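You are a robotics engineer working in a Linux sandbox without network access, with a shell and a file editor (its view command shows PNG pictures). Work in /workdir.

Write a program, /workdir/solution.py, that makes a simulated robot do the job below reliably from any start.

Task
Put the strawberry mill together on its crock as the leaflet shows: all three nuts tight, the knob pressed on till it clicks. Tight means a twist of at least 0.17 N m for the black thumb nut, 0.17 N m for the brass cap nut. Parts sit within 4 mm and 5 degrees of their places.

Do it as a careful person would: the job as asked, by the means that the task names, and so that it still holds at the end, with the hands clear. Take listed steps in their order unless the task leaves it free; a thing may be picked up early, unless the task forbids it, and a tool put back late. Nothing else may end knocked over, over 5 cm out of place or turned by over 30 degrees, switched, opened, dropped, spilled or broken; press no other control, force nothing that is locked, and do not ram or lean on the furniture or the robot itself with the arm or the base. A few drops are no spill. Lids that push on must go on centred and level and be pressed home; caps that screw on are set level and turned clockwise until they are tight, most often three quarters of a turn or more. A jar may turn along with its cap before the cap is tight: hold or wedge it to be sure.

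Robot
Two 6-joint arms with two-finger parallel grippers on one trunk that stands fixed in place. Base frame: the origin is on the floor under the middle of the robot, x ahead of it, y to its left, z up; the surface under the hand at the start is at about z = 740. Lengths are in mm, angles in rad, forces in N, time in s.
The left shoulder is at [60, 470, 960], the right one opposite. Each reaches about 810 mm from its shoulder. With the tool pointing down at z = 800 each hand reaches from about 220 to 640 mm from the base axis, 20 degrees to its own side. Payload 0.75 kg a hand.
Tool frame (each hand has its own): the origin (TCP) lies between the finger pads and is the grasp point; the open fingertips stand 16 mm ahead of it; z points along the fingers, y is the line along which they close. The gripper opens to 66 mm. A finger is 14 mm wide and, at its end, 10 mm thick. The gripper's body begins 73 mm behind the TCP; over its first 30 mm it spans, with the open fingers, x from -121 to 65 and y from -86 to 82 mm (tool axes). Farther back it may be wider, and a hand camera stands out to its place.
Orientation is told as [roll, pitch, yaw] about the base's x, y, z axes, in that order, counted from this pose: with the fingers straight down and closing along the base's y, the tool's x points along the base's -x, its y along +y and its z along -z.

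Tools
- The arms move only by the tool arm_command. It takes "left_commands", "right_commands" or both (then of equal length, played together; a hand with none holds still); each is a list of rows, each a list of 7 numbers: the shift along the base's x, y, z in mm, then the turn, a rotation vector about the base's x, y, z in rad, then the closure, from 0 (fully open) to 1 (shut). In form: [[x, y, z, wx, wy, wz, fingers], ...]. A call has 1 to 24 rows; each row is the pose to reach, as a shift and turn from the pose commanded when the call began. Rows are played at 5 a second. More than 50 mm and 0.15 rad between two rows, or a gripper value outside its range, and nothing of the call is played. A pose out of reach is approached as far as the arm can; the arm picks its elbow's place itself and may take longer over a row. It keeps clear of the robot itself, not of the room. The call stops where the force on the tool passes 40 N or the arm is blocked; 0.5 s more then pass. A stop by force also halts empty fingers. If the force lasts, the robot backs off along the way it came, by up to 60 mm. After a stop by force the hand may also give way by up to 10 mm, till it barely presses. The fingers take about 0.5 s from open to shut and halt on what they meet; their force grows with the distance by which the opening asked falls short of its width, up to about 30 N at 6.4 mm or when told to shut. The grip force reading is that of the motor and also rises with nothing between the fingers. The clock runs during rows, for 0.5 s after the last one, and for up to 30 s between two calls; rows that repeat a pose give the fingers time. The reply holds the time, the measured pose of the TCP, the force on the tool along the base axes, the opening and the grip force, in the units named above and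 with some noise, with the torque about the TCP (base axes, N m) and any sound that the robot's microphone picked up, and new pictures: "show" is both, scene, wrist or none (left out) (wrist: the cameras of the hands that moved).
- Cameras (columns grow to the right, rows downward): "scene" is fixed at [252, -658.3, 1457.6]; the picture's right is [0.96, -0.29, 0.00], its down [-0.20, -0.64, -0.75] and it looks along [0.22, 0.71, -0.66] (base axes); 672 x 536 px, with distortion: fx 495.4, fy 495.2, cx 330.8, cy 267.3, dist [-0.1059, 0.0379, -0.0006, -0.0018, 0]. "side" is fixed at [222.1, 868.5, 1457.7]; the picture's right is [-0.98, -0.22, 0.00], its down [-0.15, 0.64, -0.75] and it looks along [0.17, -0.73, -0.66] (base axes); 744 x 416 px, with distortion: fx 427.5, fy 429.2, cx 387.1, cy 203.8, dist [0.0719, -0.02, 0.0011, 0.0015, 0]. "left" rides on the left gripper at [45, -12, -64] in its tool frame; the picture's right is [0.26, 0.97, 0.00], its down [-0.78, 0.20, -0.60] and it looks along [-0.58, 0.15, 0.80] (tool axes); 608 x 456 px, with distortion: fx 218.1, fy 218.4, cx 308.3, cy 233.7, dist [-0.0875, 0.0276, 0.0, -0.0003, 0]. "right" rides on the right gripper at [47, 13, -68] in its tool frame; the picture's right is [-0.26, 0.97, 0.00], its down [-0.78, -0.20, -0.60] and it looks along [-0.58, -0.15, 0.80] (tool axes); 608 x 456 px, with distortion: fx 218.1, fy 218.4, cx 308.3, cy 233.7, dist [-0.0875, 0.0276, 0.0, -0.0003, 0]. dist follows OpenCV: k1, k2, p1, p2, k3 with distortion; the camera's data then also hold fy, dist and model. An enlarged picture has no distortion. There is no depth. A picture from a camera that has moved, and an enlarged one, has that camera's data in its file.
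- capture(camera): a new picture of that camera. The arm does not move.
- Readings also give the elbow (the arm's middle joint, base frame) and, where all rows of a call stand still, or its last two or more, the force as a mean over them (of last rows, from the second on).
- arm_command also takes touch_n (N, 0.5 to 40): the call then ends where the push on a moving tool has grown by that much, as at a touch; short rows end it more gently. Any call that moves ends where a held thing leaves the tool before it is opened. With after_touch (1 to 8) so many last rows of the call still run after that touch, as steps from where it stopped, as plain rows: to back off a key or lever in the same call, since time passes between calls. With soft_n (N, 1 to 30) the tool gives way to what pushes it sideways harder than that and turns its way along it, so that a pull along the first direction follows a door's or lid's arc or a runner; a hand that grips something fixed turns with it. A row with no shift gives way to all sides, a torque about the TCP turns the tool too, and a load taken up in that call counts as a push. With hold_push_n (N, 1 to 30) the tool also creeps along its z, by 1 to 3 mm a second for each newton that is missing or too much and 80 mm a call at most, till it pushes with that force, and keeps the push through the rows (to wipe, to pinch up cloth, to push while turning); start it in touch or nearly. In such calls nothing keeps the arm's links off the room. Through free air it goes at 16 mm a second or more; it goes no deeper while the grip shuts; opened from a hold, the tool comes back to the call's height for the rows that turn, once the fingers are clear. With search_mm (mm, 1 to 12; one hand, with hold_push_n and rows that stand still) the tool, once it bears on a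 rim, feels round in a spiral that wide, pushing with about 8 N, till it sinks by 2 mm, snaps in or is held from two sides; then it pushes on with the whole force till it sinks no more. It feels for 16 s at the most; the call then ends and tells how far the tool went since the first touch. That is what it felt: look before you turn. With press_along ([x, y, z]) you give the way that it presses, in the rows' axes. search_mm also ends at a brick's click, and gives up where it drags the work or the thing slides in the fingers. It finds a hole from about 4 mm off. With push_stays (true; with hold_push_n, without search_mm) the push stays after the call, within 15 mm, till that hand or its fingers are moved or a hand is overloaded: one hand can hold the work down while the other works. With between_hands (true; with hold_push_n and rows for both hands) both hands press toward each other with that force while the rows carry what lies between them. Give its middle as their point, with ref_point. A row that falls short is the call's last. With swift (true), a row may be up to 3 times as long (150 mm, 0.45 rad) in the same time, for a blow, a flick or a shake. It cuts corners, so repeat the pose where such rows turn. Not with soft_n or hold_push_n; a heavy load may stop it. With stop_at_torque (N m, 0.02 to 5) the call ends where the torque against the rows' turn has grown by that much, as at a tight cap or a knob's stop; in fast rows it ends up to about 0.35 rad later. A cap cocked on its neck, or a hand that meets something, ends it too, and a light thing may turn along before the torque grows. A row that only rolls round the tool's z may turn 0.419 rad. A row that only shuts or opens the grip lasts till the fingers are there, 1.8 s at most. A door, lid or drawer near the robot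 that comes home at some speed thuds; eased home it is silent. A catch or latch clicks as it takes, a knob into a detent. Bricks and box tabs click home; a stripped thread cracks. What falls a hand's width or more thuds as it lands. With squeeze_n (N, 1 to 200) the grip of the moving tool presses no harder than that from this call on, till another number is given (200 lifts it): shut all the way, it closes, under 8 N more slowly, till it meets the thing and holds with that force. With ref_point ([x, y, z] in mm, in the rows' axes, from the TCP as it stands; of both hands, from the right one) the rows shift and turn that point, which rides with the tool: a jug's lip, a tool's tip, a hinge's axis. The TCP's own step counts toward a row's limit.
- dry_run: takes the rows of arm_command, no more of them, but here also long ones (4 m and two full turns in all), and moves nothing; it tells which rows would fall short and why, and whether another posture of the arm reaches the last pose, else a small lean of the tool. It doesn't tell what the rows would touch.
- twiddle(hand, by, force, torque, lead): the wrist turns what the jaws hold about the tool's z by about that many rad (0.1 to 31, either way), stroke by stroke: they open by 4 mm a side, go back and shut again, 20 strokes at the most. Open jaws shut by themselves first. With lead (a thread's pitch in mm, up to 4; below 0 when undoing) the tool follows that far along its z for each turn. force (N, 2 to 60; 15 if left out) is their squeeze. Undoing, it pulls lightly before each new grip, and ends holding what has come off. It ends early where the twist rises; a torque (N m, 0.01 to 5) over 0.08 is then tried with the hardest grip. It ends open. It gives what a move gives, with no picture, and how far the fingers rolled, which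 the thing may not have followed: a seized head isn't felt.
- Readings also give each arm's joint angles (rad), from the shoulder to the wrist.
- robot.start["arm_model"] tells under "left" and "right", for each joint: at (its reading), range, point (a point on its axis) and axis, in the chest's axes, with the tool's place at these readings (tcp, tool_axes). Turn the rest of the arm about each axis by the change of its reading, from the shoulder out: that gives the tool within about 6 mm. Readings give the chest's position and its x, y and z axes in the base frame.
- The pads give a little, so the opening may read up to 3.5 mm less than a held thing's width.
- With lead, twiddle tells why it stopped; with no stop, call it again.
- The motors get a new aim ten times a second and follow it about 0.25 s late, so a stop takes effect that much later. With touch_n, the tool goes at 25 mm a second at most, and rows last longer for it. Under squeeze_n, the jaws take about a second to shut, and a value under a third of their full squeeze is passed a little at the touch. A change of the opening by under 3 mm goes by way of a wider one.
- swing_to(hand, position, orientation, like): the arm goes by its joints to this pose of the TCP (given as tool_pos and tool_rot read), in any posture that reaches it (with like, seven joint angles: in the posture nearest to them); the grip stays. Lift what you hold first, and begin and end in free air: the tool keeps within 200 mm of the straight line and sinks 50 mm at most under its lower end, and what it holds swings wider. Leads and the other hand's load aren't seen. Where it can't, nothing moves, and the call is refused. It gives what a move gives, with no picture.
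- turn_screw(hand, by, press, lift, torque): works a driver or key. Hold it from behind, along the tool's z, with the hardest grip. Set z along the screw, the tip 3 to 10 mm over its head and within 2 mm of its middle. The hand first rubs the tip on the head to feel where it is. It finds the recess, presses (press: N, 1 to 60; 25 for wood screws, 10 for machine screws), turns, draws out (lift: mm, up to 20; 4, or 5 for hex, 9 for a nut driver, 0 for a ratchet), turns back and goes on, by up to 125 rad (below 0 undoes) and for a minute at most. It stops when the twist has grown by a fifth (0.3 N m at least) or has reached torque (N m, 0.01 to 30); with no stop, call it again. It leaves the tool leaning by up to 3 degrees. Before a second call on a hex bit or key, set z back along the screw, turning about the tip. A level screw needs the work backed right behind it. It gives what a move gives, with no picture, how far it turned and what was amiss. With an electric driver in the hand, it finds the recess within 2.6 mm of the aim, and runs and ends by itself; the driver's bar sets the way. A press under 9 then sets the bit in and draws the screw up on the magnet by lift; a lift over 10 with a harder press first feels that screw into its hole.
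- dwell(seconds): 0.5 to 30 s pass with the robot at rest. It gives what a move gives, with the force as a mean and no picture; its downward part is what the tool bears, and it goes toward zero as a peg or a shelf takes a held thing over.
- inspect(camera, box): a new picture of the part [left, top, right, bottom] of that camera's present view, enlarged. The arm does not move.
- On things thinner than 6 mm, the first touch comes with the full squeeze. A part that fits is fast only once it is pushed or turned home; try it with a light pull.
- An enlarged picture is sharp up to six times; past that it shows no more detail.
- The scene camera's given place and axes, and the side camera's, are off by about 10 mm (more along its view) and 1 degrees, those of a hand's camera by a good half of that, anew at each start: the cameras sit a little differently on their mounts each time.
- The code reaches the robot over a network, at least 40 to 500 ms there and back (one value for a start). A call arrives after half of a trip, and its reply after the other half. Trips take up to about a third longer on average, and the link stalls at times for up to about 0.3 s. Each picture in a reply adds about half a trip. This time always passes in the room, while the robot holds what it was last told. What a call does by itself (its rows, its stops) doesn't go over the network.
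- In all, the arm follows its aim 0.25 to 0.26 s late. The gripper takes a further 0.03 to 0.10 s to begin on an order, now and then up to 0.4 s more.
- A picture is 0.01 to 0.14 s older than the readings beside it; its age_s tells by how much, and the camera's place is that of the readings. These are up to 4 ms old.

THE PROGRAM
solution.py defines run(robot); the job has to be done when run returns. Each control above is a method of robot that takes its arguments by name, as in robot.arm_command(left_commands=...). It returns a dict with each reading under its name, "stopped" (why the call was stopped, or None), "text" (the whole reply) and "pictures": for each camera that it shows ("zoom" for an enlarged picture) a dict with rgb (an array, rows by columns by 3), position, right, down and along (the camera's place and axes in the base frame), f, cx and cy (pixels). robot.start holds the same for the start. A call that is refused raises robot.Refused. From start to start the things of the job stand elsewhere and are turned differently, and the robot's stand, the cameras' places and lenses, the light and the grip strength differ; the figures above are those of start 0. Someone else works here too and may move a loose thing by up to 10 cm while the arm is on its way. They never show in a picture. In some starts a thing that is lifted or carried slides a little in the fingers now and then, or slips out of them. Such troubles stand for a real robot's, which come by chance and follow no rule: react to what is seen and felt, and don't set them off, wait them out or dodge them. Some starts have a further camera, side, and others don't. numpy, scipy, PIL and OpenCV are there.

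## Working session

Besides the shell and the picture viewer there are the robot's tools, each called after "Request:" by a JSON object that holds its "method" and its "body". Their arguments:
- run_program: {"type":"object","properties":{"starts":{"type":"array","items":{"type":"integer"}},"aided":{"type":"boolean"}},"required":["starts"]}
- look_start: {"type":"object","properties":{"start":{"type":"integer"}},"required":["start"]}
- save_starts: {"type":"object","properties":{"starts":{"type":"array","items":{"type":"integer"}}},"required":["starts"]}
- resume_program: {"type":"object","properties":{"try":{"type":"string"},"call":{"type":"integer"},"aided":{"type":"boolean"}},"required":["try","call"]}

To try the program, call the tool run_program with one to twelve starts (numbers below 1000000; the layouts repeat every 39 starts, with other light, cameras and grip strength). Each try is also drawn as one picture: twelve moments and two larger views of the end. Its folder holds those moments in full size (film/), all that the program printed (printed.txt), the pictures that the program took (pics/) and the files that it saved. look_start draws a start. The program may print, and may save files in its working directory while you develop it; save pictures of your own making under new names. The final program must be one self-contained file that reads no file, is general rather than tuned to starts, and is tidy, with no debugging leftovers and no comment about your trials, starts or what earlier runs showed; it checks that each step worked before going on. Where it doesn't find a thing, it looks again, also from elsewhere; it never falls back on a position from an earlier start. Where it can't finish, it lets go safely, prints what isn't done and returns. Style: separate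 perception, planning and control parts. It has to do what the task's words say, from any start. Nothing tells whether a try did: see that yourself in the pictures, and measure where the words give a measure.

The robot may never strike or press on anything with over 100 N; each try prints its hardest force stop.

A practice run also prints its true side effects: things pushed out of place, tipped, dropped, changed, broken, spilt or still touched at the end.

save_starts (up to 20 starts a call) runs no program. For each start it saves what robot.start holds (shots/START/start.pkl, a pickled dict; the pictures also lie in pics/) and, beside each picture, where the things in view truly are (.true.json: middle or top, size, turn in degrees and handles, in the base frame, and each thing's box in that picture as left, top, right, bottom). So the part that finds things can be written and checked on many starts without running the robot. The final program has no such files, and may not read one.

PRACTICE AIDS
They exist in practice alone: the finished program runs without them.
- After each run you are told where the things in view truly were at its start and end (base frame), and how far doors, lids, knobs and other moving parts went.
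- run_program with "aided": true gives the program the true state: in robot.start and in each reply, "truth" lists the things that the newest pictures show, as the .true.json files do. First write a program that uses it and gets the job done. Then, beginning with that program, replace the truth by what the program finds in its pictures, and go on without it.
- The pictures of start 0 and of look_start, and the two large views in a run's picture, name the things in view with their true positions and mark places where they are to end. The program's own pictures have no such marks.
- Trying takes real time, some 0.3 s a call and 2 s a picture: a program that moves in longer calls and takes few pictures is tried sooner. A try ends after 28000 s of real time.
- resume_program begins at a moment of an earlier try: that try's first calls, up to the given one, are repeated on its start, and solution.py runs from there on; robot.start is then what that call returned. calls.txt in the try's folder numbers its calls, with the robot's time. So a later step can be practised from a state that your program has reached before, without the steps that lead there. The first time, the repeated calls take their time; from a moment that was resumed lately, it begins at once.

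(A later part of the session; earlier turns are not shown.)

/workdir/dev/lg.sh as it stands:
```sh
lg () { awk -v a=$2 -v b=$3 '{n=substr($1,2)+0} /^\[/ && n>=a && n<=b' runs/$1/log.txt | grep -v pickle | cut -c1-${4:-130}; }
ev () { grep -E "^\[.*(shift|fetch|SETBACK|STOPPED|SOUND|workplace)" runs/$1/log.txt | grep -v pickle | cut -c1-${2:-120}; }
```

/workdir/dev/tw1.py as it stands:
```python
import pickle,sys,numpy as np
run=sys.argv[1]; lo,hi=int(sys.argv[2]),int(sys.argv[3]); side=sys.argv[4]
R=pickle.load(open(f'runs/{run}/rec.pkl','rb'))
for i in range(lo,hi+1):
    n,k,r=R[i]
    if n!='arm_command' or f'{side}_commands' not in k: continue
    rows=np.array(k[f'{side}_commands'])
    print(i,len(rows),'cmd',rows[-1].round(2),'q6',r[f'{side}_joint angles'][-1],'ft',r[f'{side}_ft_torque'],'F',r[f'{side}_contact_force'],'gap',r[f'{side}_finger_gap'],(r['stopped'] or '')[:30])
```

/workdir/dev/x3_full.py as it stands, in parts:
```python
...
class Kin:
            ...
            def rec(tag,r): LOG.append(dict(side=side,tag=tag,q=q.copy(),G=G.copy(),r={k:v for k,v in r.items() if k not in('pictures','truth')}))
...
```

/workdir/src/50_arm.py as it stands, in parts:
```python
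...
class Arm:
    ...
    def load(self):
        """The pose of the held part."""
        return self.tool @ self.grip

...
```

```bash
cd /workdir; cat dev/r1.py; python dev/r1.py 040_start12 877 884 left crank | cut -c1-220;  python dev/r1.py 040_start12 925 931 right crank | cut -c1-220; python dev/r1.py 040_start12 925 931 left crank | cut -c1-220; python dev/r1.py 040_start12 1067 1083 right cap | cut -c1-220; python dev/r1.py 040_start16 786 796 right cap | cut -c1-220;  python dev/r1.py 039_start5 330 340 left nut | cut -c1-220; python dev/r1.py 039_start6 338 348 right sieve | cut -c1-220; grep -i -E "slip|slid|drop" runs/040_start12/printed.txt runs/040_start16/printed.txt runs/039_start[56]/printed.txt
```

```text
import pickle,sys,re
run=sys.argv[1]; L=pickle.load(open(f'/workdir/runs/{run}/rec.pkl','rb'))
n=len(open(f'/workdir/runs/{run}/calls.txt').read().strip().split('\n')); off=int(open(f'/workdir/runs/{run}/calls.txt').read().strip().split('\n')[-1].split()[0])-(len(L)-1)
names=sys.argv[5:]; side=sys.argv[4]
for k,(n,a,r) in enumerate(L):
    if int(sys.argv[2])<=k+off<=int(sys.argv[3]) and r.get('truth') and n!='inspect':
        T=[t for t in r['truth'] if any(t['name'].endswith(x) for x in names) and (t['foot_top_z'][1]>790 or 'nut' not in t['name'])]
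        print(k+off,' | '.join('%s %d %d %d y%d t%d'%(t['name'].split()[-1][:3],*t['centre'][:2],t['foot_top_z'][0],t.get('yaw',0),t.get('tilt',0)) for t in T),'| F',[round(x) for x in r[side+'_contact_force']],'T',r[side+'_ft_torque'][2],'g',r[side+'_finger_gap'],'q',r[side+'_joint angles'][-1])
877 cra 309 -33 740 y0 t0 | F [-6, 12, 4] T -0.07 g 41.6 q 1.154
878 cra 309 -33 740 y0 t0 | F [-1, 4, 3] T -0.09 g 18.1 q 1.154
879 cra 308 -33 740 y4 t0 | F [5, -9, -4] T -0.08 g 0.0 q 1.155
882 cra 308 -33 740 y4 t0 | F [-1, 2, 0] T -0.02 g 0.0 q 1.155
883 cra 308 -33 740 y4 t0 | F [-1, 3, 0] T -0.01 g 0.0 q 1.155
884 cra 308 -33 740 y4 t0 | F [0, 2, -1] T 0.01 g 0.0 q 1.155
925 cra 303 -26 740 y150 t0 | F [4, 0, 0] T 0.03 g 29.6 q -0.007
926 cra 303 -27 740 y150 t0 | F [4, 1, 1] T 0.05 g 29.6 q -0.007
927 cra 302 -32 740 y162 t0 | F [3, 1, 1] T 0.04 g 29.6 q -0.007
930 cra 302 -32 740 y162 t0 | F [-1, -1, 0] T 0.05 g 29.6 q -0.003
931 cra 302 -32 740 y162 t0 | F [-1, -1, 0] T 0.06 g 29.6 q -0.003
925 cra 303 -26 740 y150 t0 | F [-3, 5, 0] T 0.06 g 42.2 q 0.634
926 cra 303 -27 740 y150 t0 | F [-2, 4, 0] T 0.04 g 17.9 q 0.634
927 cra 302 -32 740 y162 t0 | F [5, -10, -5] T -0.02 g 0.0 q 0.634
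930 cra 302 -32 740 y162 t0 | F [0, 1, 0] T 0.0 g 0.0 q 0.634
931 cra 302 -32 740 y162 t0 | F [-1, 1, 0] T 0.01 g 0.0 q 0.634
1067  | F [-2, -4, 0] T -0.14 g 44.7 q 1.049
1068  | F [1, -1, 0] T 0.05 g 21.7 q 1.045
1069  | F [1, -1, -7] T 0.01 g 21.7 q 1.045
1071  | F [2, 3, 0] T -0.01 g 0.0 q 0.593
1072  | F [2, 3, 0] T 0.01 g 0.0 q 0.593
1073  | F [1, 4, 1] T 0.03 g 0.0 q 0.593
1074  | F [2, 2, 0] T 0.0 g 0.0 q 0.593
1075  | F [1, 4, 0] T 0.03 g 16.1 q 0.595
1076  | F [1, 2, -5] T -0.07 g 16.1 q 0.592
1077  | F [2, 5, -3] T 0.04 g 66.0 q 0.592
1078  | F [6, 11, 0] T -0.07 g 66.0 q -0.044
787  | F [-13, 0, 4] T -0.05 g 44.9 q 0.22
788  | F [-5, 0, 0] T 0.03 g 44.9 q 0.22
789  | F [-1, 0, 0] T -0.02 g 21.3 q 0.23
790  | F [0, 0, -5] T -0.01 g 0.0 q 0.23
793  | F [-7, 0, 1] T -0.02 g 0.0 q 0.23
794  | F [4, 0, 0] T 0.01 g 0.0 q 0.23
795  | F [-8, -1, 2] T -0.03 g 0.0 q 0.23
796  | F [3, 1, 1] T -0.05 g 15.9 q 0.23
330  | F [3, 0, 0] T 0.01 g 66.0 q -0.051
331  | F [3, 0, 0] T -0.03 g 66.0 q -0.051
333 nut 520 -316 786 y32 t1 | F [2, 0, 0] T -0.04 g 66.0 q -0.051
334 nut 376 18 773 y81 t75 | F [2, 0, -1] T -0.02 g 66.0 q -0.051
335 nut 376 18 773 y81 t75 | F [2, 0, -1] T -0.02 g 66.0 q -0.051
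338 nut 376 18 773 y81 t75 | F [-5, 1, -2] T -0.05 g 66.0 q -0.051
339 nut 376 18 773 y81 t75 | F [-5, -1, -2] T -0.11 g 66.0 q -0.051
340 nut 376 18 773 y81 t75 | F [-5, 0, -2] T -0.05 g 66.0 q -0.051
338  | F [0, 0, 0] T 0.0 g 66.1 q 0.066
339  | F [0, 0, 0] T 0.0 g 66.1 q 0.066
340  | F [0, 1, 0] T -0.01 g 66.1 q 0.066
341  | F [0, 0, 0] T 0.0 g 66.1 q 0.066
342  | F [0, -2, -1] T 0.0 g 66.1 q 0.066
343  | F [0, 0, 0] T 0.02 g 66.1 q 0.066
346  | F [0, 1, 0] T 0.01 g 66.1 q 0.066
347  | F [-1, 0, 1] T -0.04 g 66.1 q 0.066
348  | F [0, 0, 1] T -0.02 g 66.1 q 0.066
runs/040_start12/printed.txt:A setback on the way to the crank: the crank slipped out of the fingers.
runs/040_start12/printed.txt:A setback on the way to the crank: the crank slipped out of the fingers.
runs/040_start12/printed.txt:A setback on the way to the cap: the cap slipped out of the fingers.Traceback (most recent call last):
  File "/workdir/dev/r1.py", line 8, in <module>
    print(k+off,' | '.join('%s %d %d %d y%d t%d'%(t['name'].split()[-1][:3],*t['centre'][:2],t['foot_top_z'][0],t.get('yaw',0),t.get('tilt',0)) for t in T),'| F',[round(x) for x in r[side+'_contact_force']],'T',r[side+'_ft_torque'][2],'g',r[side+'_finger_gap'],'q',r[side+'_joint angles'][-1])
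                                                                                                                                                                                     ~^^^^^^^^^^^^^^^^^^^^^^^
KeyError: 'right_contact_force'
```

```bash
cd /workdir; source dev/lg.sh; lg 039_start5 322 345 150; python dev/r1.py 039_start5 326 340 right nut | cut -c1-220; lg 039_start6 333 350 150;  python dev/tw1.py 040_start12 1068 1071 right | cut -c1-170; python - <<'EOF'
import pickle
R=pickle.load(open('/workdir/runs/040_start12/rec.pkl','rb'))
for i in (1069,1071): print(R[i][2]['right_tool_pos'], R[i][2]['text'][:300])
import numpy as np
print(np.array(R[1071][1]['right_commands']).round(1))
EOF
```

```text
[323] locate nut 0.67 292 [ 0.2 -0.2 -0.9  0.8  0.4 -0. ] 0.1
[324] at 14 [-1.5 -0.2  0.  -0.1 -0.2 -0.2]
[325] locate nut 0.72 292 [ 0.2 -0.2  0.3  0.5  0.4 -0. ] 0.13
[329] at 0 [ 0.2 -0.   0.4  0.1 -0.2 -0. ]
[330] shut 27.2 25
[332] locate nut 0.66 292 [ 3.4  1.7  0.6  0.2  0.2 -0. ] 0.1
[332] grip 26.7 [-2.69  1.53 20.79] [ 0.8 -0.2]
[334] SOUND heard: thud
[336] locate nut 0.06 78 [0.6 1.4 0.  0.3 1.1 0. ] 0.11
[337] locate nut 0.29 32 [  7.    2.4  -5.7 -13.4 -23.6  -1. ] 0.26
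[337] SETBACK nut the nut is not in the fingers 
326  | F [0, 0, 3] T 0.1 g 47.1 q 0.15
327  | F [-9, -2, 2] T -0.09 g 47.1 q 0.15
328  | F [-4, -2, -2] T 0.08 g 47.1 q 0.147
329  | F [-4, -2, 0] T 0.14 g 47.1 q 0.147
330  | F [-4, 0, -1] T -0.07 g 27.2 q 0.154
331  | F [0, 1, -10] T -0.12 g 26.7 q 0.155
333 nut 520 -316 786 y32 t1 | F [1, 1, -10] T -0.07 g 25.9 q 0.154
334 nut 376 18 773 y81 t75 | F [-5, -10, 1] T 0.06 g 0.3 q 0.326
335 nut 376 18 773 y81 t75 | F [1, 1, 3] T 0.05 g 0.3 q 0.326
338 nut 376 18 773 y81 t75 | F [0, 0, 2] T 0.02 g 0.3 q 0.326
339 nut 376 18 773 y81 t75 | F [0, 0, 2] T 0.05 g 0.3 q 0.326
340 nut 376 18 773 y81 t75 | F [-3, -5, -1] T 0.01 g 0.3 q 0.326
[336] hover [ 0.9  0.7 57.9 -0.4  0.7  0. ]
[337] down False [ 2.1  1.5 57.4  0.  -0.2 -0.1] [-4.  4.  6.]
[338] down True [ 0.8  1.9 54.2  0.2  0.6 -0.1] [ 2. -1.  1.]
[339] down False [ 2.1 -0.9 55.9 -0.2 -0.5 -0.3] [-4.  5.  8.]
[340] down True [ 1.3 -0.2 54.4 -0.1 -0.1 -0.2] [ 4. -5.  0.]
[341] down True [ 1.4 -0.2 54.5 -0.2 -0.  -0.2] [ 4. -4.  1.]
[341] lowered sieve 54.5
[344] locate sieve 0.15 223 [ 0.7 -2.3 -3.5 -3.7 -4.   0. ] 0.18
[345] locate sieve 0.19 335 [  1.   -3.2  -1.1 -25.4  -9.4  -0.9] 0.49
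[345] SETBACK sieve the sieve is not in the fingers 
[349] locate sieve 0.15 240 [ 0.3 -0.6 -3.7 -3.6 -4.2  0.1] 0.22
[350] locate sieve 0.15 200 [  2.7  -3.3   3.4 -15.6  -8.2  10. ] 0.42
[350] SETBACK sieve there is no free way for the hand 
1068 1 cmd [-0.  0.  0.  0.  0.  0.  1.] q6 1.045 ft [-0.1, 0.04, 0.05] F [0.9, -1.2, 0.2] gap 21.7 
1069 4 cmd [ 2.710e+00  3.670e+00  3.305e+01  2.000e-02 -1.000e-02 -0.000e+00
  1.000e+00] q6 1.045 ft [0.1, 0.0, 0.01] F [0.9, -1.4, -6.7] gap 21.7 
1071 8 cmd [ 4.300e+00  7.936e+01 -1.081e+01 -6.000e-02 -1.000e-02  5.200e-01
  1.000e+00] q6 0.593 ft [-0.13, 0.08, -0.01] F [1.7, 3.1, 0.3] gap 0.0 stopped in row 8 (right hand):
[274.5, -85.0, 784.1] time: 1759.0
left_tool_pos: [320.3, 493.2, 1012.6]
left_tool_rot: [-0.025, -0.133, 0.152]
left_contact_force: [4.2, -0.5, -0.9]
left_ft_torque: [-0.04, -0.06, -0.06]
left_finger_gap: 65.9
left_finger_force: 0.0
left_joint angles: [-0.101, -0.396, 0.0, 2.131, 0.019, 1.274, 0.044]
left_elbow: [1.3, 46
[283.4, -2.8, 783.3] time: 1761.8
left_tool_pos: [319.7, 493.0, 1012.5]
left_tool_rot: [-0.024, -0.129, 0.151]
left_contact_force: [-2.8, -1.4, -2.0]
left_ft_torque: [0.04, -0.11, 0.06]
left_finger_gap: 65.9
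left_finger_force: 0.1
left_joint angles: [-0.101, -0.396, 0.0, 2.133, 0.019, 1.278, 0.044]
left_elbow: [1.3, 464
[[  0.9   5.5  -0.5  -0.   -0.    0.    1. ]
 [  2.2  15.4  -1.4  -0.   -0.    0.1   1. ]
 [  4.   32.6  -3.4  -0.   -0.    0.2   1. ]
 [  5.   53.   -6.2  -0.   -0.    0.3   1. ]
 [  4.9  68.5  -8.8  -0.1  -0.    0.4   1. ]
 [  4.6  75.2 -10.   -0.1  -0.    0.5   1. ]
 [  4.4  78.2 -10.6  -0.1  -0.    0.5   1. ]
 [  4.3  79.4 -10.8  -0.1  -0.    0.5   1. ]]
```

```bash
cd /workdir; cat src/40_plan.py
```

```text
# =============================================================================
# Planning
# =============================================================================

TIP = 16.0              # how far the fingertips stand ahead of the TCP
FULL_GAP = 66.0
SET_DOWN_RISE = 25.0
HOVER = 45.0            # how far from a grasp the hand stops to look
CROCK_RADIUS = 69.0
UPRIGHT_REACH = 552.0   # how far from its shoulder an upright hand can work on the mill
UPRIGHT = ('nut', 'second nut', 'cap', 'knob')      # the parts that only an upright hand can put on
ANY_LEAN = np.pi


class World:
    """Where everything stands."""

    def __init__(self):
        self.things = {}    # name -> Body; a held part is not among them
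        self.table = None   # the edges of the table top, as line equations

    def put(self, name, frame):
        self.things[name] = Body(SHAPES[name], frame)

    def frame(self, name):
        return self.things[name].frame

    def others(self, *names):
        return [body for name, body in self.things.items() if name not in names]

    def beyond_trays(self, points):
        """For each tray, how far some points lie outside its edge as seen from above."""
        return [np.max(np.abs(carry(inverse(body.frame), points)[..., :2]) - TRAY_HALF, axis=-1)
                for name, body in self.things.items() if 'tray' in name]

    def support(self, point):
        """The height of the table or the tray under a point."""
        return TABLE + TRAY_FLOOR * any(beyond < 0 for beyond in self.beyond_trays(point))

    def room_to_rims(self, cloud):
        """How far the low points of a cloud keep from the trays' rims."""
        low = cloud[cloud[:, 2] < TABLE + 20, :3]
        return np.min(np.abs(np.add(self.beyond_trays(low), RIM / 2)), initial=99) - RIM / 2

    def floor_plan(self, *without):
        """What stands up from the table or a tray, seen from above, as a search tree."""
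        points = np.vstack([carry(b.frame, b.shape.cloud(5.0)) for b in self.others(*without)])
        return cKDTree(points[points[:, 2] > TABLE + TRAY_FLOOR + 4, :2])

    def move(self, names, move):
        for name in names:
            self.things[name] = self.things[name].moved(move)

    def clearance(self, cloud, without=(), most=20.0):
        """The least room left around some points, each with a radius."""
        points, radii = cloud[:, :3], cloud[:, 3]
        low, high, least = points.min(0), points.max(0), min(most, np.min(points[:, 2] - radii) - TABLE)
        for body in self.others(*without):
            tree = body.shape.surface()
            centre = carry(body.frame, (tree.mins + tree.maxes) / 2)
            if norm(centre - np.clip(centre, low, high)) < norm(tree.maxes - tree.mins) / 2 + most + radii.max():
                least = min(least, np.min(body.distances(points, most + radii.max()) - radii))
        return least


def box_cloud(low, high, spacing):
    axes = [np.linspace(a, b, int((b - a) / spacing) + 2) for a, b in zip(low, high)]
    points = np.stack(np.meshgrid(*axes), -1).reshape(-1, 3)
    return points[np.any((points == low) | (points == high), axis=1)]


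def with_radius(points, radius):
    return np.c_[points, np.broadcast_to(radius, len(points))]


def finger_cloud(shape):
    fine, coarse = shape.cloud(2.5), shape.cloud(6.0)
    return np.vstack([with_radius(fine[fine[:, 2] > -8], 0.4), with_radius(coarse[coarse[:, 2] <= -8], 2.0)])


FINGER_CLOUDS = {side: finger_cloud(shape) for side, shape in FINGERS.items()}
PALM_CLOUD = with_radius(np.vstack([box_cloud((-26, -86, -105), (26, 86, -73), 10),
                                    box_cloud((-121, -25, -115), (-26, 25, -73), 10),
                                    box_cloud((26, -32, -105), (65, 32, -66), 10),
                                    box_cloud((-32, -32, -230), (32, 32, -105), 16)]), 5.0)


def placed(frame, cloud):
    return np.c_[carry(frame, cloud[:, :3]), cloud[:, 3]]


def hand_cloud(gap):
    return np.vstack([PALM_CLOUD] + [cloud + (0, side * gap / 2, 0, 0) for side, cloud in FINGER_CLOUDS.items()])


def sweep_cloud(opening, width):
    """The open hand, and the room that its fingertips pass through as they shut on a part."""
    return np.vstack([hand_cloud(opening)] + [cloud[cloud[:, 2] > 6] + (0, side * gap / 2, 0, 0)
                                              for gap in np.arange(width + 5, opening - 2, 8)
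                                              for side, cloud in FINGER_CLOUDS.items()])


def forearm_cloud(arm, joints):
    elbow, _, wrist = arm.chain.forward(joints)[2][2:5]
    return with_radius(wrist + np.outer(np.arange(0, 200, 25), unit(elbow - wrist)), 38.0)


def part_cloud(name):
    shape = SHAPES[name]
    return with_radius(shape.cloud(max(3.0, 5 * shape.spacing)), 0.0)


def pointing(yaw, lean, sway=0.0):
    """The tool's axes when it leans out along a compass direction, its camera on the inner side."""
    return about_z(yaw) @ turn([sway, -lean, 0]) @ FINGERS_DOWN


class Grasp:
    """A way to hold a part: the tool's pose in the part's frame, and the part's width there."""

    def __init__(self, centre, yaw, lean, width, bite, cost=0.0, pad=2.5):
        axes = pointing(yaw, lean)
        lift = bite * (np.cos(lean) - 1) + 5 * abs(np.sin(lean))
        self.tool = pose(np.array(centre) + max(lift, 0) * UP - axes @ (pad, 0, TIP - bite), axes)
        self.width, self.lean, self.cost = width, lean, cost + 2.0 * lean ** 2


def grasps_of(name):
    """The ways to hold a part that stands as it does in the mill."""
    around, both = np.arange(24) * 15 * DEG, (0, np.pi)
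    leans = np.array([0, 12, 24, 35, 43, 50]) * DEG
    either = np.array([0, 12, 24, 35, 45, -12, -24]) * DEG
    if name == 'crock':
        return [Grasp((k * 91, 0, 102), yaw, lean, 43.8, 9) for k in (1, -1) for yaw in both for lean in either]
    if name == 'hopper':
        return [Grasp((k * STUD_X, 0, 54.4), yaw + np.pi / 2, lean, 5.8, 5)
                for k in (1, -1) for yaw in both for lean in either]
    if name == 'bar':
        return [Grasp((0, 0, 3), yaw, lean, 26, bite, 0.1 / bite) for yaw in both for lean in either for bite in (6, 2)]
    if name == 'crank':
        return ([Grasp((26, 0, 4.5), yaw, lean, 20.2, 3) for yaw in both for lean in either]
                + [Grasp((CRANK_ARM, 0, 17), yaw, lean, 8, 6, 2.5, 0) for yaw in around for lean in leans])
    height, width, bite = dict(sieve=(12, 11, 7), paddle=(42, 12, 10), nut=(9.5, 25, 4), cap=(11, 23, 5),
                               knob=(22, 22, 10))[name.split()[-1]]
    return [Grasp((0, 0, height), yaw, lean, width, bite, pad=2.5 * np.sin(lean)) for yaw in around for lean in leans]


CRANK_HOLD = Grasp((53, 0, 5.8), np.pi, 80 * DEG, 18.6, 6)


def strain(arm, joints):
    """How awkward a posture is."""
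    wrist = carry(arm.chain.forward(joints)[0], (0, 0, -WRIST_TO_TCP))
    return (max(0.0, norm(wrist - arm.shoulder) - 540) ** 2 / 4000 + 0.5 * joints[3] ** 2
            + 0.05 * joints[5] ** 2 + 3 * max(0.0, 0.7 - abs(joints[4])) ** 2 + 12 * max(0.0, joints[1] - 1.1))


class Station:
    """A pose at which an arm can open or shut its fingers on a part."""

    def __init__(self, arm, tool, above, opening, cost):
        self.arm, self.tool, self.above, self.opening, self.cost = arm, tool, above, opening, cost


class Transfer:
    """A part's way in one hand from where it is to a goal."""

    def __init__(self, name, grasp, pick, place, goal):
        self.name, self.grasp, self.pick, self.place, self.goal = name, grasp, pick, place, goal
        self.arm, self.cost = pick.arm, grasp.cost + pick.cost + place.cost


def within_reach(arm, tool):
    return norm(tool[:3, 3] - WRIST_TO_TCP * tool[:3, 2] - arm.shoulder) < ARM_STRETCH + 10


class Planner:
    """Chooses grasps, places and ways through the room."""

    def __init__(self, world, arms):
        self.world, self.arms = world, arms
        self.shunned = []   # the parts' names and the stations at which picking them went wrong

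    def station(self, arm, name, frame, grasp, rise=None, without=()):
        """Check a grasp on a part at frame.  The hand comes along its fingers, or straight down from rise."""
        tool = frame @ grasp.tool
        above = tool @ pose((0, 0, -HOVER)) if rise is None else shifted(tool, rise * UP)
        postures = []
        for stop in (tool, above, shifted(tool, 25 * UP)):
            postures.append(arm.calibration.joints_for(stop))
            if postures[-1] is None:
                return None
        if self.world.clearance(forearm_cloud(arm, postures[0]), [name]) < 5:
            return None
        best, part = None, Body(SHAPES[name], frame)
        for extra in (22, 14, 8, 5):
            opening = min(grasp.width + extra, FULL_GAP)
            hand, cloud = placed(tool, hand_cloud(opening)), placed(tool, sweep_cloud(opening, grasp.width))
            if (np.min(part.distances(hand[:, :3], 12) - hand[:, 3]) < 0.3
                    or self.world.clearance(cloud, [name, *without], 5) < 0.3
                    or self.world.clearance(placed(above, hand_cloud(opening)), [name, *without], 5) < 4):
                continue
            beside = self.world.clearance(cloud + (0, 0, 4, 0), [name, *without], 5)
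            crowding = 0.3 * max(0.0, 4.5 - beside) ** 2 + 0.025 * max(0.0, 11 - self.world.room_to_rims(cloud)) ** 2
            if best is None or crowding + (4 / extra) ** 2 < best.cost:
                best = Station(arm, tool, above, opening, crowding + (4 / extra) ** 2)
            if crowding < 0.05:
                break
        if best is not None:
            best.cost += max(strain(arm, joints) for joints in postures)
            best.cost += sum(n == name and s.arm is arm and norm(turn_of(inverse(s.tool) @ tool)) < 20 * DEG
                             and norm(s.tool[:3, 3] - tool[:3, 3]) < 30 for n, s in self.shunned)
        return best

    def transfer(self, name, start, goals, rise, lean=ANY_LEAN, limit=np.inf, arms=None):
        """The best way to bring a part from start to one of the goals in one go, or None."""
        best = None
        if any(self.world.clearance(placed(shifted(start, up * UP), part_cloud(name)), [name], 3) < 2 for up in (40, 70, 100)):
            return None
        for arm in arms or self.arms:
            places = {}
            for grasp in sorted((g for g in grasps_of(name) if abs(g.lean) <= lean), key=lambda g: g.cost):
                if grasp.cost > limit:
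                    break
                if not any(within_reach(arm, goal @ grasp.tool) for goal in goals):
                    continue
                pick = self.station(arm, name, start, grasp)
                for goal in goals if pick and grasp.cost + pick.cost < limit else ():
                    key = np.round(goal @ grasp.tool + 1e-4, 2).tobytes()
                    if key not in places:
                        places[key] = self.station(arm, name, goal, grasp, rise)
                    if places[key] and grasp.cost + pick.cost + places[key].cost < limit:
                        best = Transfer(name, grasp, pick, places[key], goal)
                        limit = best.cost - 0.02
        return best

    def nearest(self, point):
        return min(self.arms, key=lambda arm: norm(point - arm.shoulder))

    def spots(self, name, arms, avoid):
        """Free places for a part, each in all its turns; first those that suit the arms and are far from some points."""
        world, footprint = self.world, part_cloud(name)[::7, :3]
        plan, avoid = world.floor_plan(name), cKDTree(np.array(avoid)[:, :2])
        grid = np.stack(np.meshgrid(np.arange(200, 700, 10), np.arange(-600, 600, 10), TABLE), -1).reshape(-1, 3)
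        grid = grid[(inside(world.table, grid) > 35) & (plan.query(grid[:, :2])[0] > 28)]
        away = avoid.query(grid[:, :2])[0] - np.linalg.norm(footprint[:, :2], axis=1).max()
        cost = 1.5 * np.maximum(160 - away, 0) + np.maximum(50 - plan.query(grid[:, :2])[0], 0)
        for arm, weight in arms:
            distance = np.linalg.norm((grid - arm.shoulder)[:, :2], axis=1)
            cost = cost + weight * np.maximum(distance - 530, 0) + np.maximum(300 - distance, 0) + 0.02 * distance
        found = []
        for point in grid[away > 90][np.argsort(cost[away > 90])]:
            if all(norm(point - other) > 35 for other in found):
                frames = [standing(*point[:2], world.support(point), yaw) for yaw in np.arange(12) * 30 * DEG]
                frames = [f for f in frames if plan.query(carry(f, footprint)[:, :2])[0].min() > 15
                          and inside(world.table, carry(f, footprint)).min() > 15]
                if frames:
                    found.append(point)
                    yield frames

    def relay(self, name, goals, rise, lean, limit=np.inf):
        """The first leg of the best way to bring a part to a goal by way of a free spot, or None.

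        The first leg is the less delicate one, so its cost counts half.
        """
        start, best = self.world.frame(name), None
        giver, taker = self.nearest(start[:3, 3]), self.nearest(goals[0][:3, 3])
        spots = self.spots(name, [(giver, 1), (taker, 1 if lean == ANY_LEAN else 3)], [self.world.frame('crock')[:3, 3]])
        spots = (frames for frames in spots if norm(frames[0][:3, 3] - start[:3, 3]) > 30)
        for count, frames in enumerate(itertools.islice(spots, 10)):
            for choice in [[frame] for frame in frames] if name in ('bar', 'crank') else [frames]:
                second = self.transfer(name, choice[0], goals, rise, lean, limit, [taker])
                first = second and self.transfer(name, start, choice, SET_DOWN_RISE, limit=2 * (limit - second.cost))
                if first:
                    best, limit = first, first.cost / 2 + second.cost - 0.1
            if best and (count > 1 or limit < 1.5):
                break
        return best

    def next_leg(self, name, goals, rise, lean):
        """The transfer that takes a part to one of the goals, or else to a spot from where that is easier."""
        start = self.world.frame(name)
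        direct = self.transfer(name, start, goals, rise, lean, 8.0)
        if direct and direct.cost < 2.4:
            return direct
        return (self.relay(name, goals, rise, lean, direct.cost - 0.4 if direct else np.inf) or direct
                or lean and self.transfer(name, start, goals, rise) or self.relay(name, goals, rise, ANY_LEAN))

    def aside(self, name, taker, avoid):
        """The best way to move a part away from some points, to where an arm can take it later; or None."""
        start, best = self.world.frame(name), None
        spots = self.spots(name, [(self.nearest(start[:3, 3]), 1), (taker, 2)], avoid)
        for frames in itertools.islice(spots, 10):
            best = self.transfer(name, start, frames, SET_DOWN_RISE, limit=best.cost - 1 if best else np.inf) or best
            if best and best.cost < 2.4:
                break
        return best

    def resting_place(self, arm, avoid):
        """Where an arm can put down what it holds, and how far it may open there; at worst straight below."""
        grasp = copy.copy(grasps_of(arm.held)[0])
        grasp.tool, grasp.width = inverse(arm.grip), arm.gap + 1
        for frames in itertools.islice(self.spots(arm.held, [(arm, 3)], avoid), 30):
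            places = [(frame, self.station(arm, arm.held, frame, grasp, SET_DOWN_RISE)) for frame in frames]
            if any(station for _, station in places):
                frame, station = min((place for place in places if place[1]), key=lambda place: place[1].cost)
                return frame, station.opening
        return shifted(arm.load, -35 * UP), arm.gap + 10

    def awkwardness(self, places, yaws, steps):
        """How ill a crock at these places and turns suits the screwing that is still to be done."""
        shoulders = np.array([arm.shoulder[:2] for arm in self.arms])

        def reach(points):
            distance = np.linalg.norm(points[..., None, :] - shoulders, axis=-1).min(-1)
            return (np.maximum(distance - 490, 0) / 50) ** 2 + 0.5 * np.maximum(distance - UPRIGHT_REACH, 0)

        cost = reach(places) + 0 * yaws
        for name, side in (('nut', 1), ('second nut', -1)):
            if name in steps:
                stud = reach(places + side * STUD_X * np.stack([np.cos(yaws), np.sin(yaws)], -1))
                cost = cost + (stud if name == steps[0] else np.minimum(stud, 4))
        if 'cap' in steps:
            holder = shoulders[np.linalg.norm(places[..., None, :] - shoulders, axis=-1).argmax(-1)] - places
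            off_bar = np.abs(wrap(np.arctan2(holder[..., 1], holder[..., 0]) - yaws, np.pi))
            cost = cost + (np.maximum(50 * DEG - off_bar, 0) / (20 * DEG)) ** 2
            cost = cost + (np.maximum(np.abs(np.linalg.norm(holder, axis=-1) - 690) - 80, 0) / 40) ** 2
        return cost

    def workplace(self, steps, mill, clear_of=None):
        """The best pose to drag the crock to, with the parts in its way; None if it stands well enough.

        With clear_of, what counts most is that a hand can get at that part.
        """
        world, start = self.world, self.world.frame('crock')
        here, yaws = start[:2, 3], yaw_of(start) + np.arange(-9, 9) * 10 * DEG
        small = [name for name in world.things if name.split()[-1] in LOOKS and name not in mill + ['hopper', 'bar']]
        grid = np.stack(np.meshgrid(np.arange(250, 620, 8.0), np.arange(-300, 300, 8.0)), -1).reshape(-1, 2)
        grid = np.vstack([here, grid[inside(world.table, grid) > 78]])
        ways = here + (grid - here)[:, None] * np.linspace(0, 1, 12)[:, None]
        room = world.floor_plan(*mill, *small).query(ways)[0]
        free = room.min(1) >= min(CROCK_RADIUS + 6, room[0, 0] - 1)
        cost = 0.002 * np.linalg.norm(grid - here, axis=1) + (np.maximum(95 - room[:, -1], 0) / 25) ** 2
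        blocking = {}
        for name in small:
            gaps = cKDTree(placed(world.frame(name), part_cloud(name))[:, :2]).query(ways)[0]
            blocking[name] = (gaps.min(1) < min(CROCK_RADIUS + 15, gaps[0, 0] - 1)) | (gaps[:, -1] < min(125, gaps[0, 0] - 1))
            cost += blocking[name] * (0.8 + 2 * (gaps[0, 0] < 110))
            cost += 0.3 * (grid[:, 1] * world.frame(name)[1, 3] < 0) * (name in UPRIGHT)
        awkwardness = self.awkwardness(grid[:, None], yaws, steps)
        if clear_of:
            part = world.frame(clear_of)[:3, 3]
            approach = np.linspace(part, part + 130 * unit(self.nearest(part).shoulder - part), 8)[:, :2]
            cost += (np.maximum(210 - cKDTree(approach).query(grid)[0], 0) / 25) ** 2 + 50 * blocking.get(clear_of, 0)
            awkwardness = np.minimum(awkwardness, 6)
        cost = cost[:, None] + awkwardness + 0.3 * np.abs(yaws - yaw_of(start))
        k, j = np.unravel_index(np.argmin(np.where(free[:, None], cost, np.inf)), cost.shape)
        log('workplace', grid[k], yaws[j] / DEG, cost[k, j], 'now', cost[0, 9], self.awkwardness(grid[k], yaws[j], steps))  #dev
        if cost[0, 9] < cost[k, j] + 1:
            return None
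        return standing(*grid[k], start[2, 3], yaws[j]), [name for name in small if blocking[name][k]]

    def drag(self, goal, mill):
        """The hold that takes the crock farthest on its way to a pose, or None."""
        start = self.world.frame('crock')
        way, best = difference(start, goal, start[:3, 3]), None
        for arm, grasp in itertools.product(self.arms, grasps_of('crock')):
            pick = self.station(arm, 'crock', start, grasp, without=mill)
            for share in (1, 0.8, 0.6, 0.4) if pick else ():
                end = move_about(start[:3, 3], share * way) @ start
                place = self.station(arm, 'crock', end, grasp, without=mill)
                if place and arm.line(end @ grasp.tool, start @ grasp.tool):
                    plan = Transfer('crock', grasp, pick, place, end)
                    plan.cost += 8 * (1 - share) - unit(grasp.tool[:2, 3] @ start[:2, :2].T) @ way[:2] / 200
                    best = plan if best is None or plan.cost < best.cost else best
                    break
        return best

    def crank_turn(self, arm, axis_frame):
        """The turn of the crank at which an arm can best hold it from the side."""
        shaft, bar = axis_frame[:3, 3], yaw_of(self.world.frame('bar'))
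        towards = bearing(arm.shoulder - shaft)

        def cost(yaw):
            stops = [standing(*shaft, yaw) @ CRANK_HOLD.tool @ pose((0, 0, -back)) for back in (0, 100)]
            return (abs(wrap(yaw - towards)) + 4 * max(0.0, 55 * DEG - abs(wrap(yaw - bar, np.pi)))
                    + 10 * any(arm.calibration.joints_for(tool) is None for tool in stops))
        return min(towards + spaced(45 * DEG, 5 * DEG), key=cost)

    def route(self, arm, goal):
        """Joint waypoints to a tool pose: up, across and down, no higher than need be.  None if there are none."""
        cloud = hand_cloud(arm.gap)
        if arm.held:
            cloud = np.vstack([cloud, placed(arm.grip, part_cloud(arm.held))])

        def room(joints):
            return self.world.clearance(np.vstack([placed(arm.calibration.tool(joints), cloud), forearm_cloud(arm, joints)]), most=16)

        def passable(a, b, given, margin, growth):
            """Whether a leg keeps a margin; less will do near its ends, where only so much room is given."""
            span = difference(arm.calibration.tool(a), arm.calibration.tool(b), arm.calibration.tool(a)[:3, 3])
            length = norm(span[:3]) + 150 * np.abs(a - b).max()
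            shares = np.linspace(0, 1, int(length / 18) + 2)
            for share in shares[np.argsort(np.abs(shares - 0.5))]:
                allowed = min(margin, given[0] + growth * share * length, given[1] + growth * (1 - share) * length)
                if room(a + share * (b - a)) < allowed - 1:
                    return False
            return True

        @functools.cache
        def raised(which, height, margin):
            """Joints over the start or the end; at full stretch the hand comes inward or leans out as it rises."""
            tool = arm.calibration.tool(ends[which])
            out = unit((tool[:3, 3] - arm.shoulder) * (1, 1, 0))
            for inward, lean in ((0, 0), (20, 0), (40, 0), (0, 0.15), (70, 0), (0, 0.3)):
                joints = arm.calibration.joints_for(pose(tool[:3, 3] + height * UP - inward * out,
                                                         turn(lean * np.cross(out, UP)) @ tool[:3, :3]))
                if joints is not None and passable(ends[which], joints, (rooms[which], margin), margin, 0):
                    return joints
            return None

        ends = arm.joints, arm.calibration.joints_for(goal)
        if ends[1] is None:
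            return None
        rooms = [room(joints) for joints in ends]
        heights = sorted(itertools.product((0, 25, 60, 100, 150, 200), repeat=2), key=sum)
        for (across, rising), (up, down) in itertools.product(((14, 14), (9, 2)), heights):
            first, last = raised(0, up, rising) if up else ends[0], raised(1, down, rising) if down else ends[1]
            if (first is not None and last is not None
                    and passable(first, last, (across if up else rooms[0], across if down else rooms[1]), across, 0.2)):
                return [first] * bool(up) + [last] * bool(down) + [ends[1]]
        return None

    def viewpoint(self, arm, point, distance=170.0, lean=10 * DEG, sway=0.0, roll=0.0):
        """A free tool pose from which the camera sees a point beyond the fingertips, or None."""
        for back, extra in itertools.product((0, 40, 80), np.arange(0, 60, 5) * DEG):
            axes = pointing(bearing(point - arm.shoulder), lean + extra, sway) @ about_z(-roll)
            tool = pose(point - axes @ (-10, arm.calibration.mount[1, 3], distance + back), axes)
            if arm.calibration.joints_for(tool) is not None and self.world.clearance(placed(tool, hand_cloud(FULL_GAP))) > 15:
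                return tool
        return None

    def vantage(self, arm, bodies, blockers):
        """A tool pose nearby from which the held part leaves the camera a good view of some bodies."""
        cloud = np.vstack([hand_cloud(arm.gap), placed(arm.grip, part_cloud(arm.held))])
        room, best = min(self.world.clearance(placed(arm.tool, cloud)), 10), (np.inf, arm.tool)
        for aside, count, up in ((0, 1, 0), (35, 8, 10), (65, 8, 30)):
            for way in np.arange(count) * 2 * np.pi / count:
                tool = shifted(arm.tool, aside * heading(way) + up * UP)
                if aside and (not arm.line(tool) or self.world.clearance(placed(tool, cloud)) < room):
                    continue
                held = [Body(SHAPES[arm.held], shifted(tool @ arm.grip, 4 * heading(k * np.pi / 2))) for k in range(4)]
                blur = vagueness(arm.lens_at(tool), bodies, fingers_at(tool, arm.gap) + held + blockers)
                best = min(best, (blur + aside / 300, tool), key=lambda found: found[0])
            if best[0] < 0.9:
                break
        log('vantage', best[0], (best[1] - arm.tool)[:3, 3].round())  #dev
        return best[1]
```

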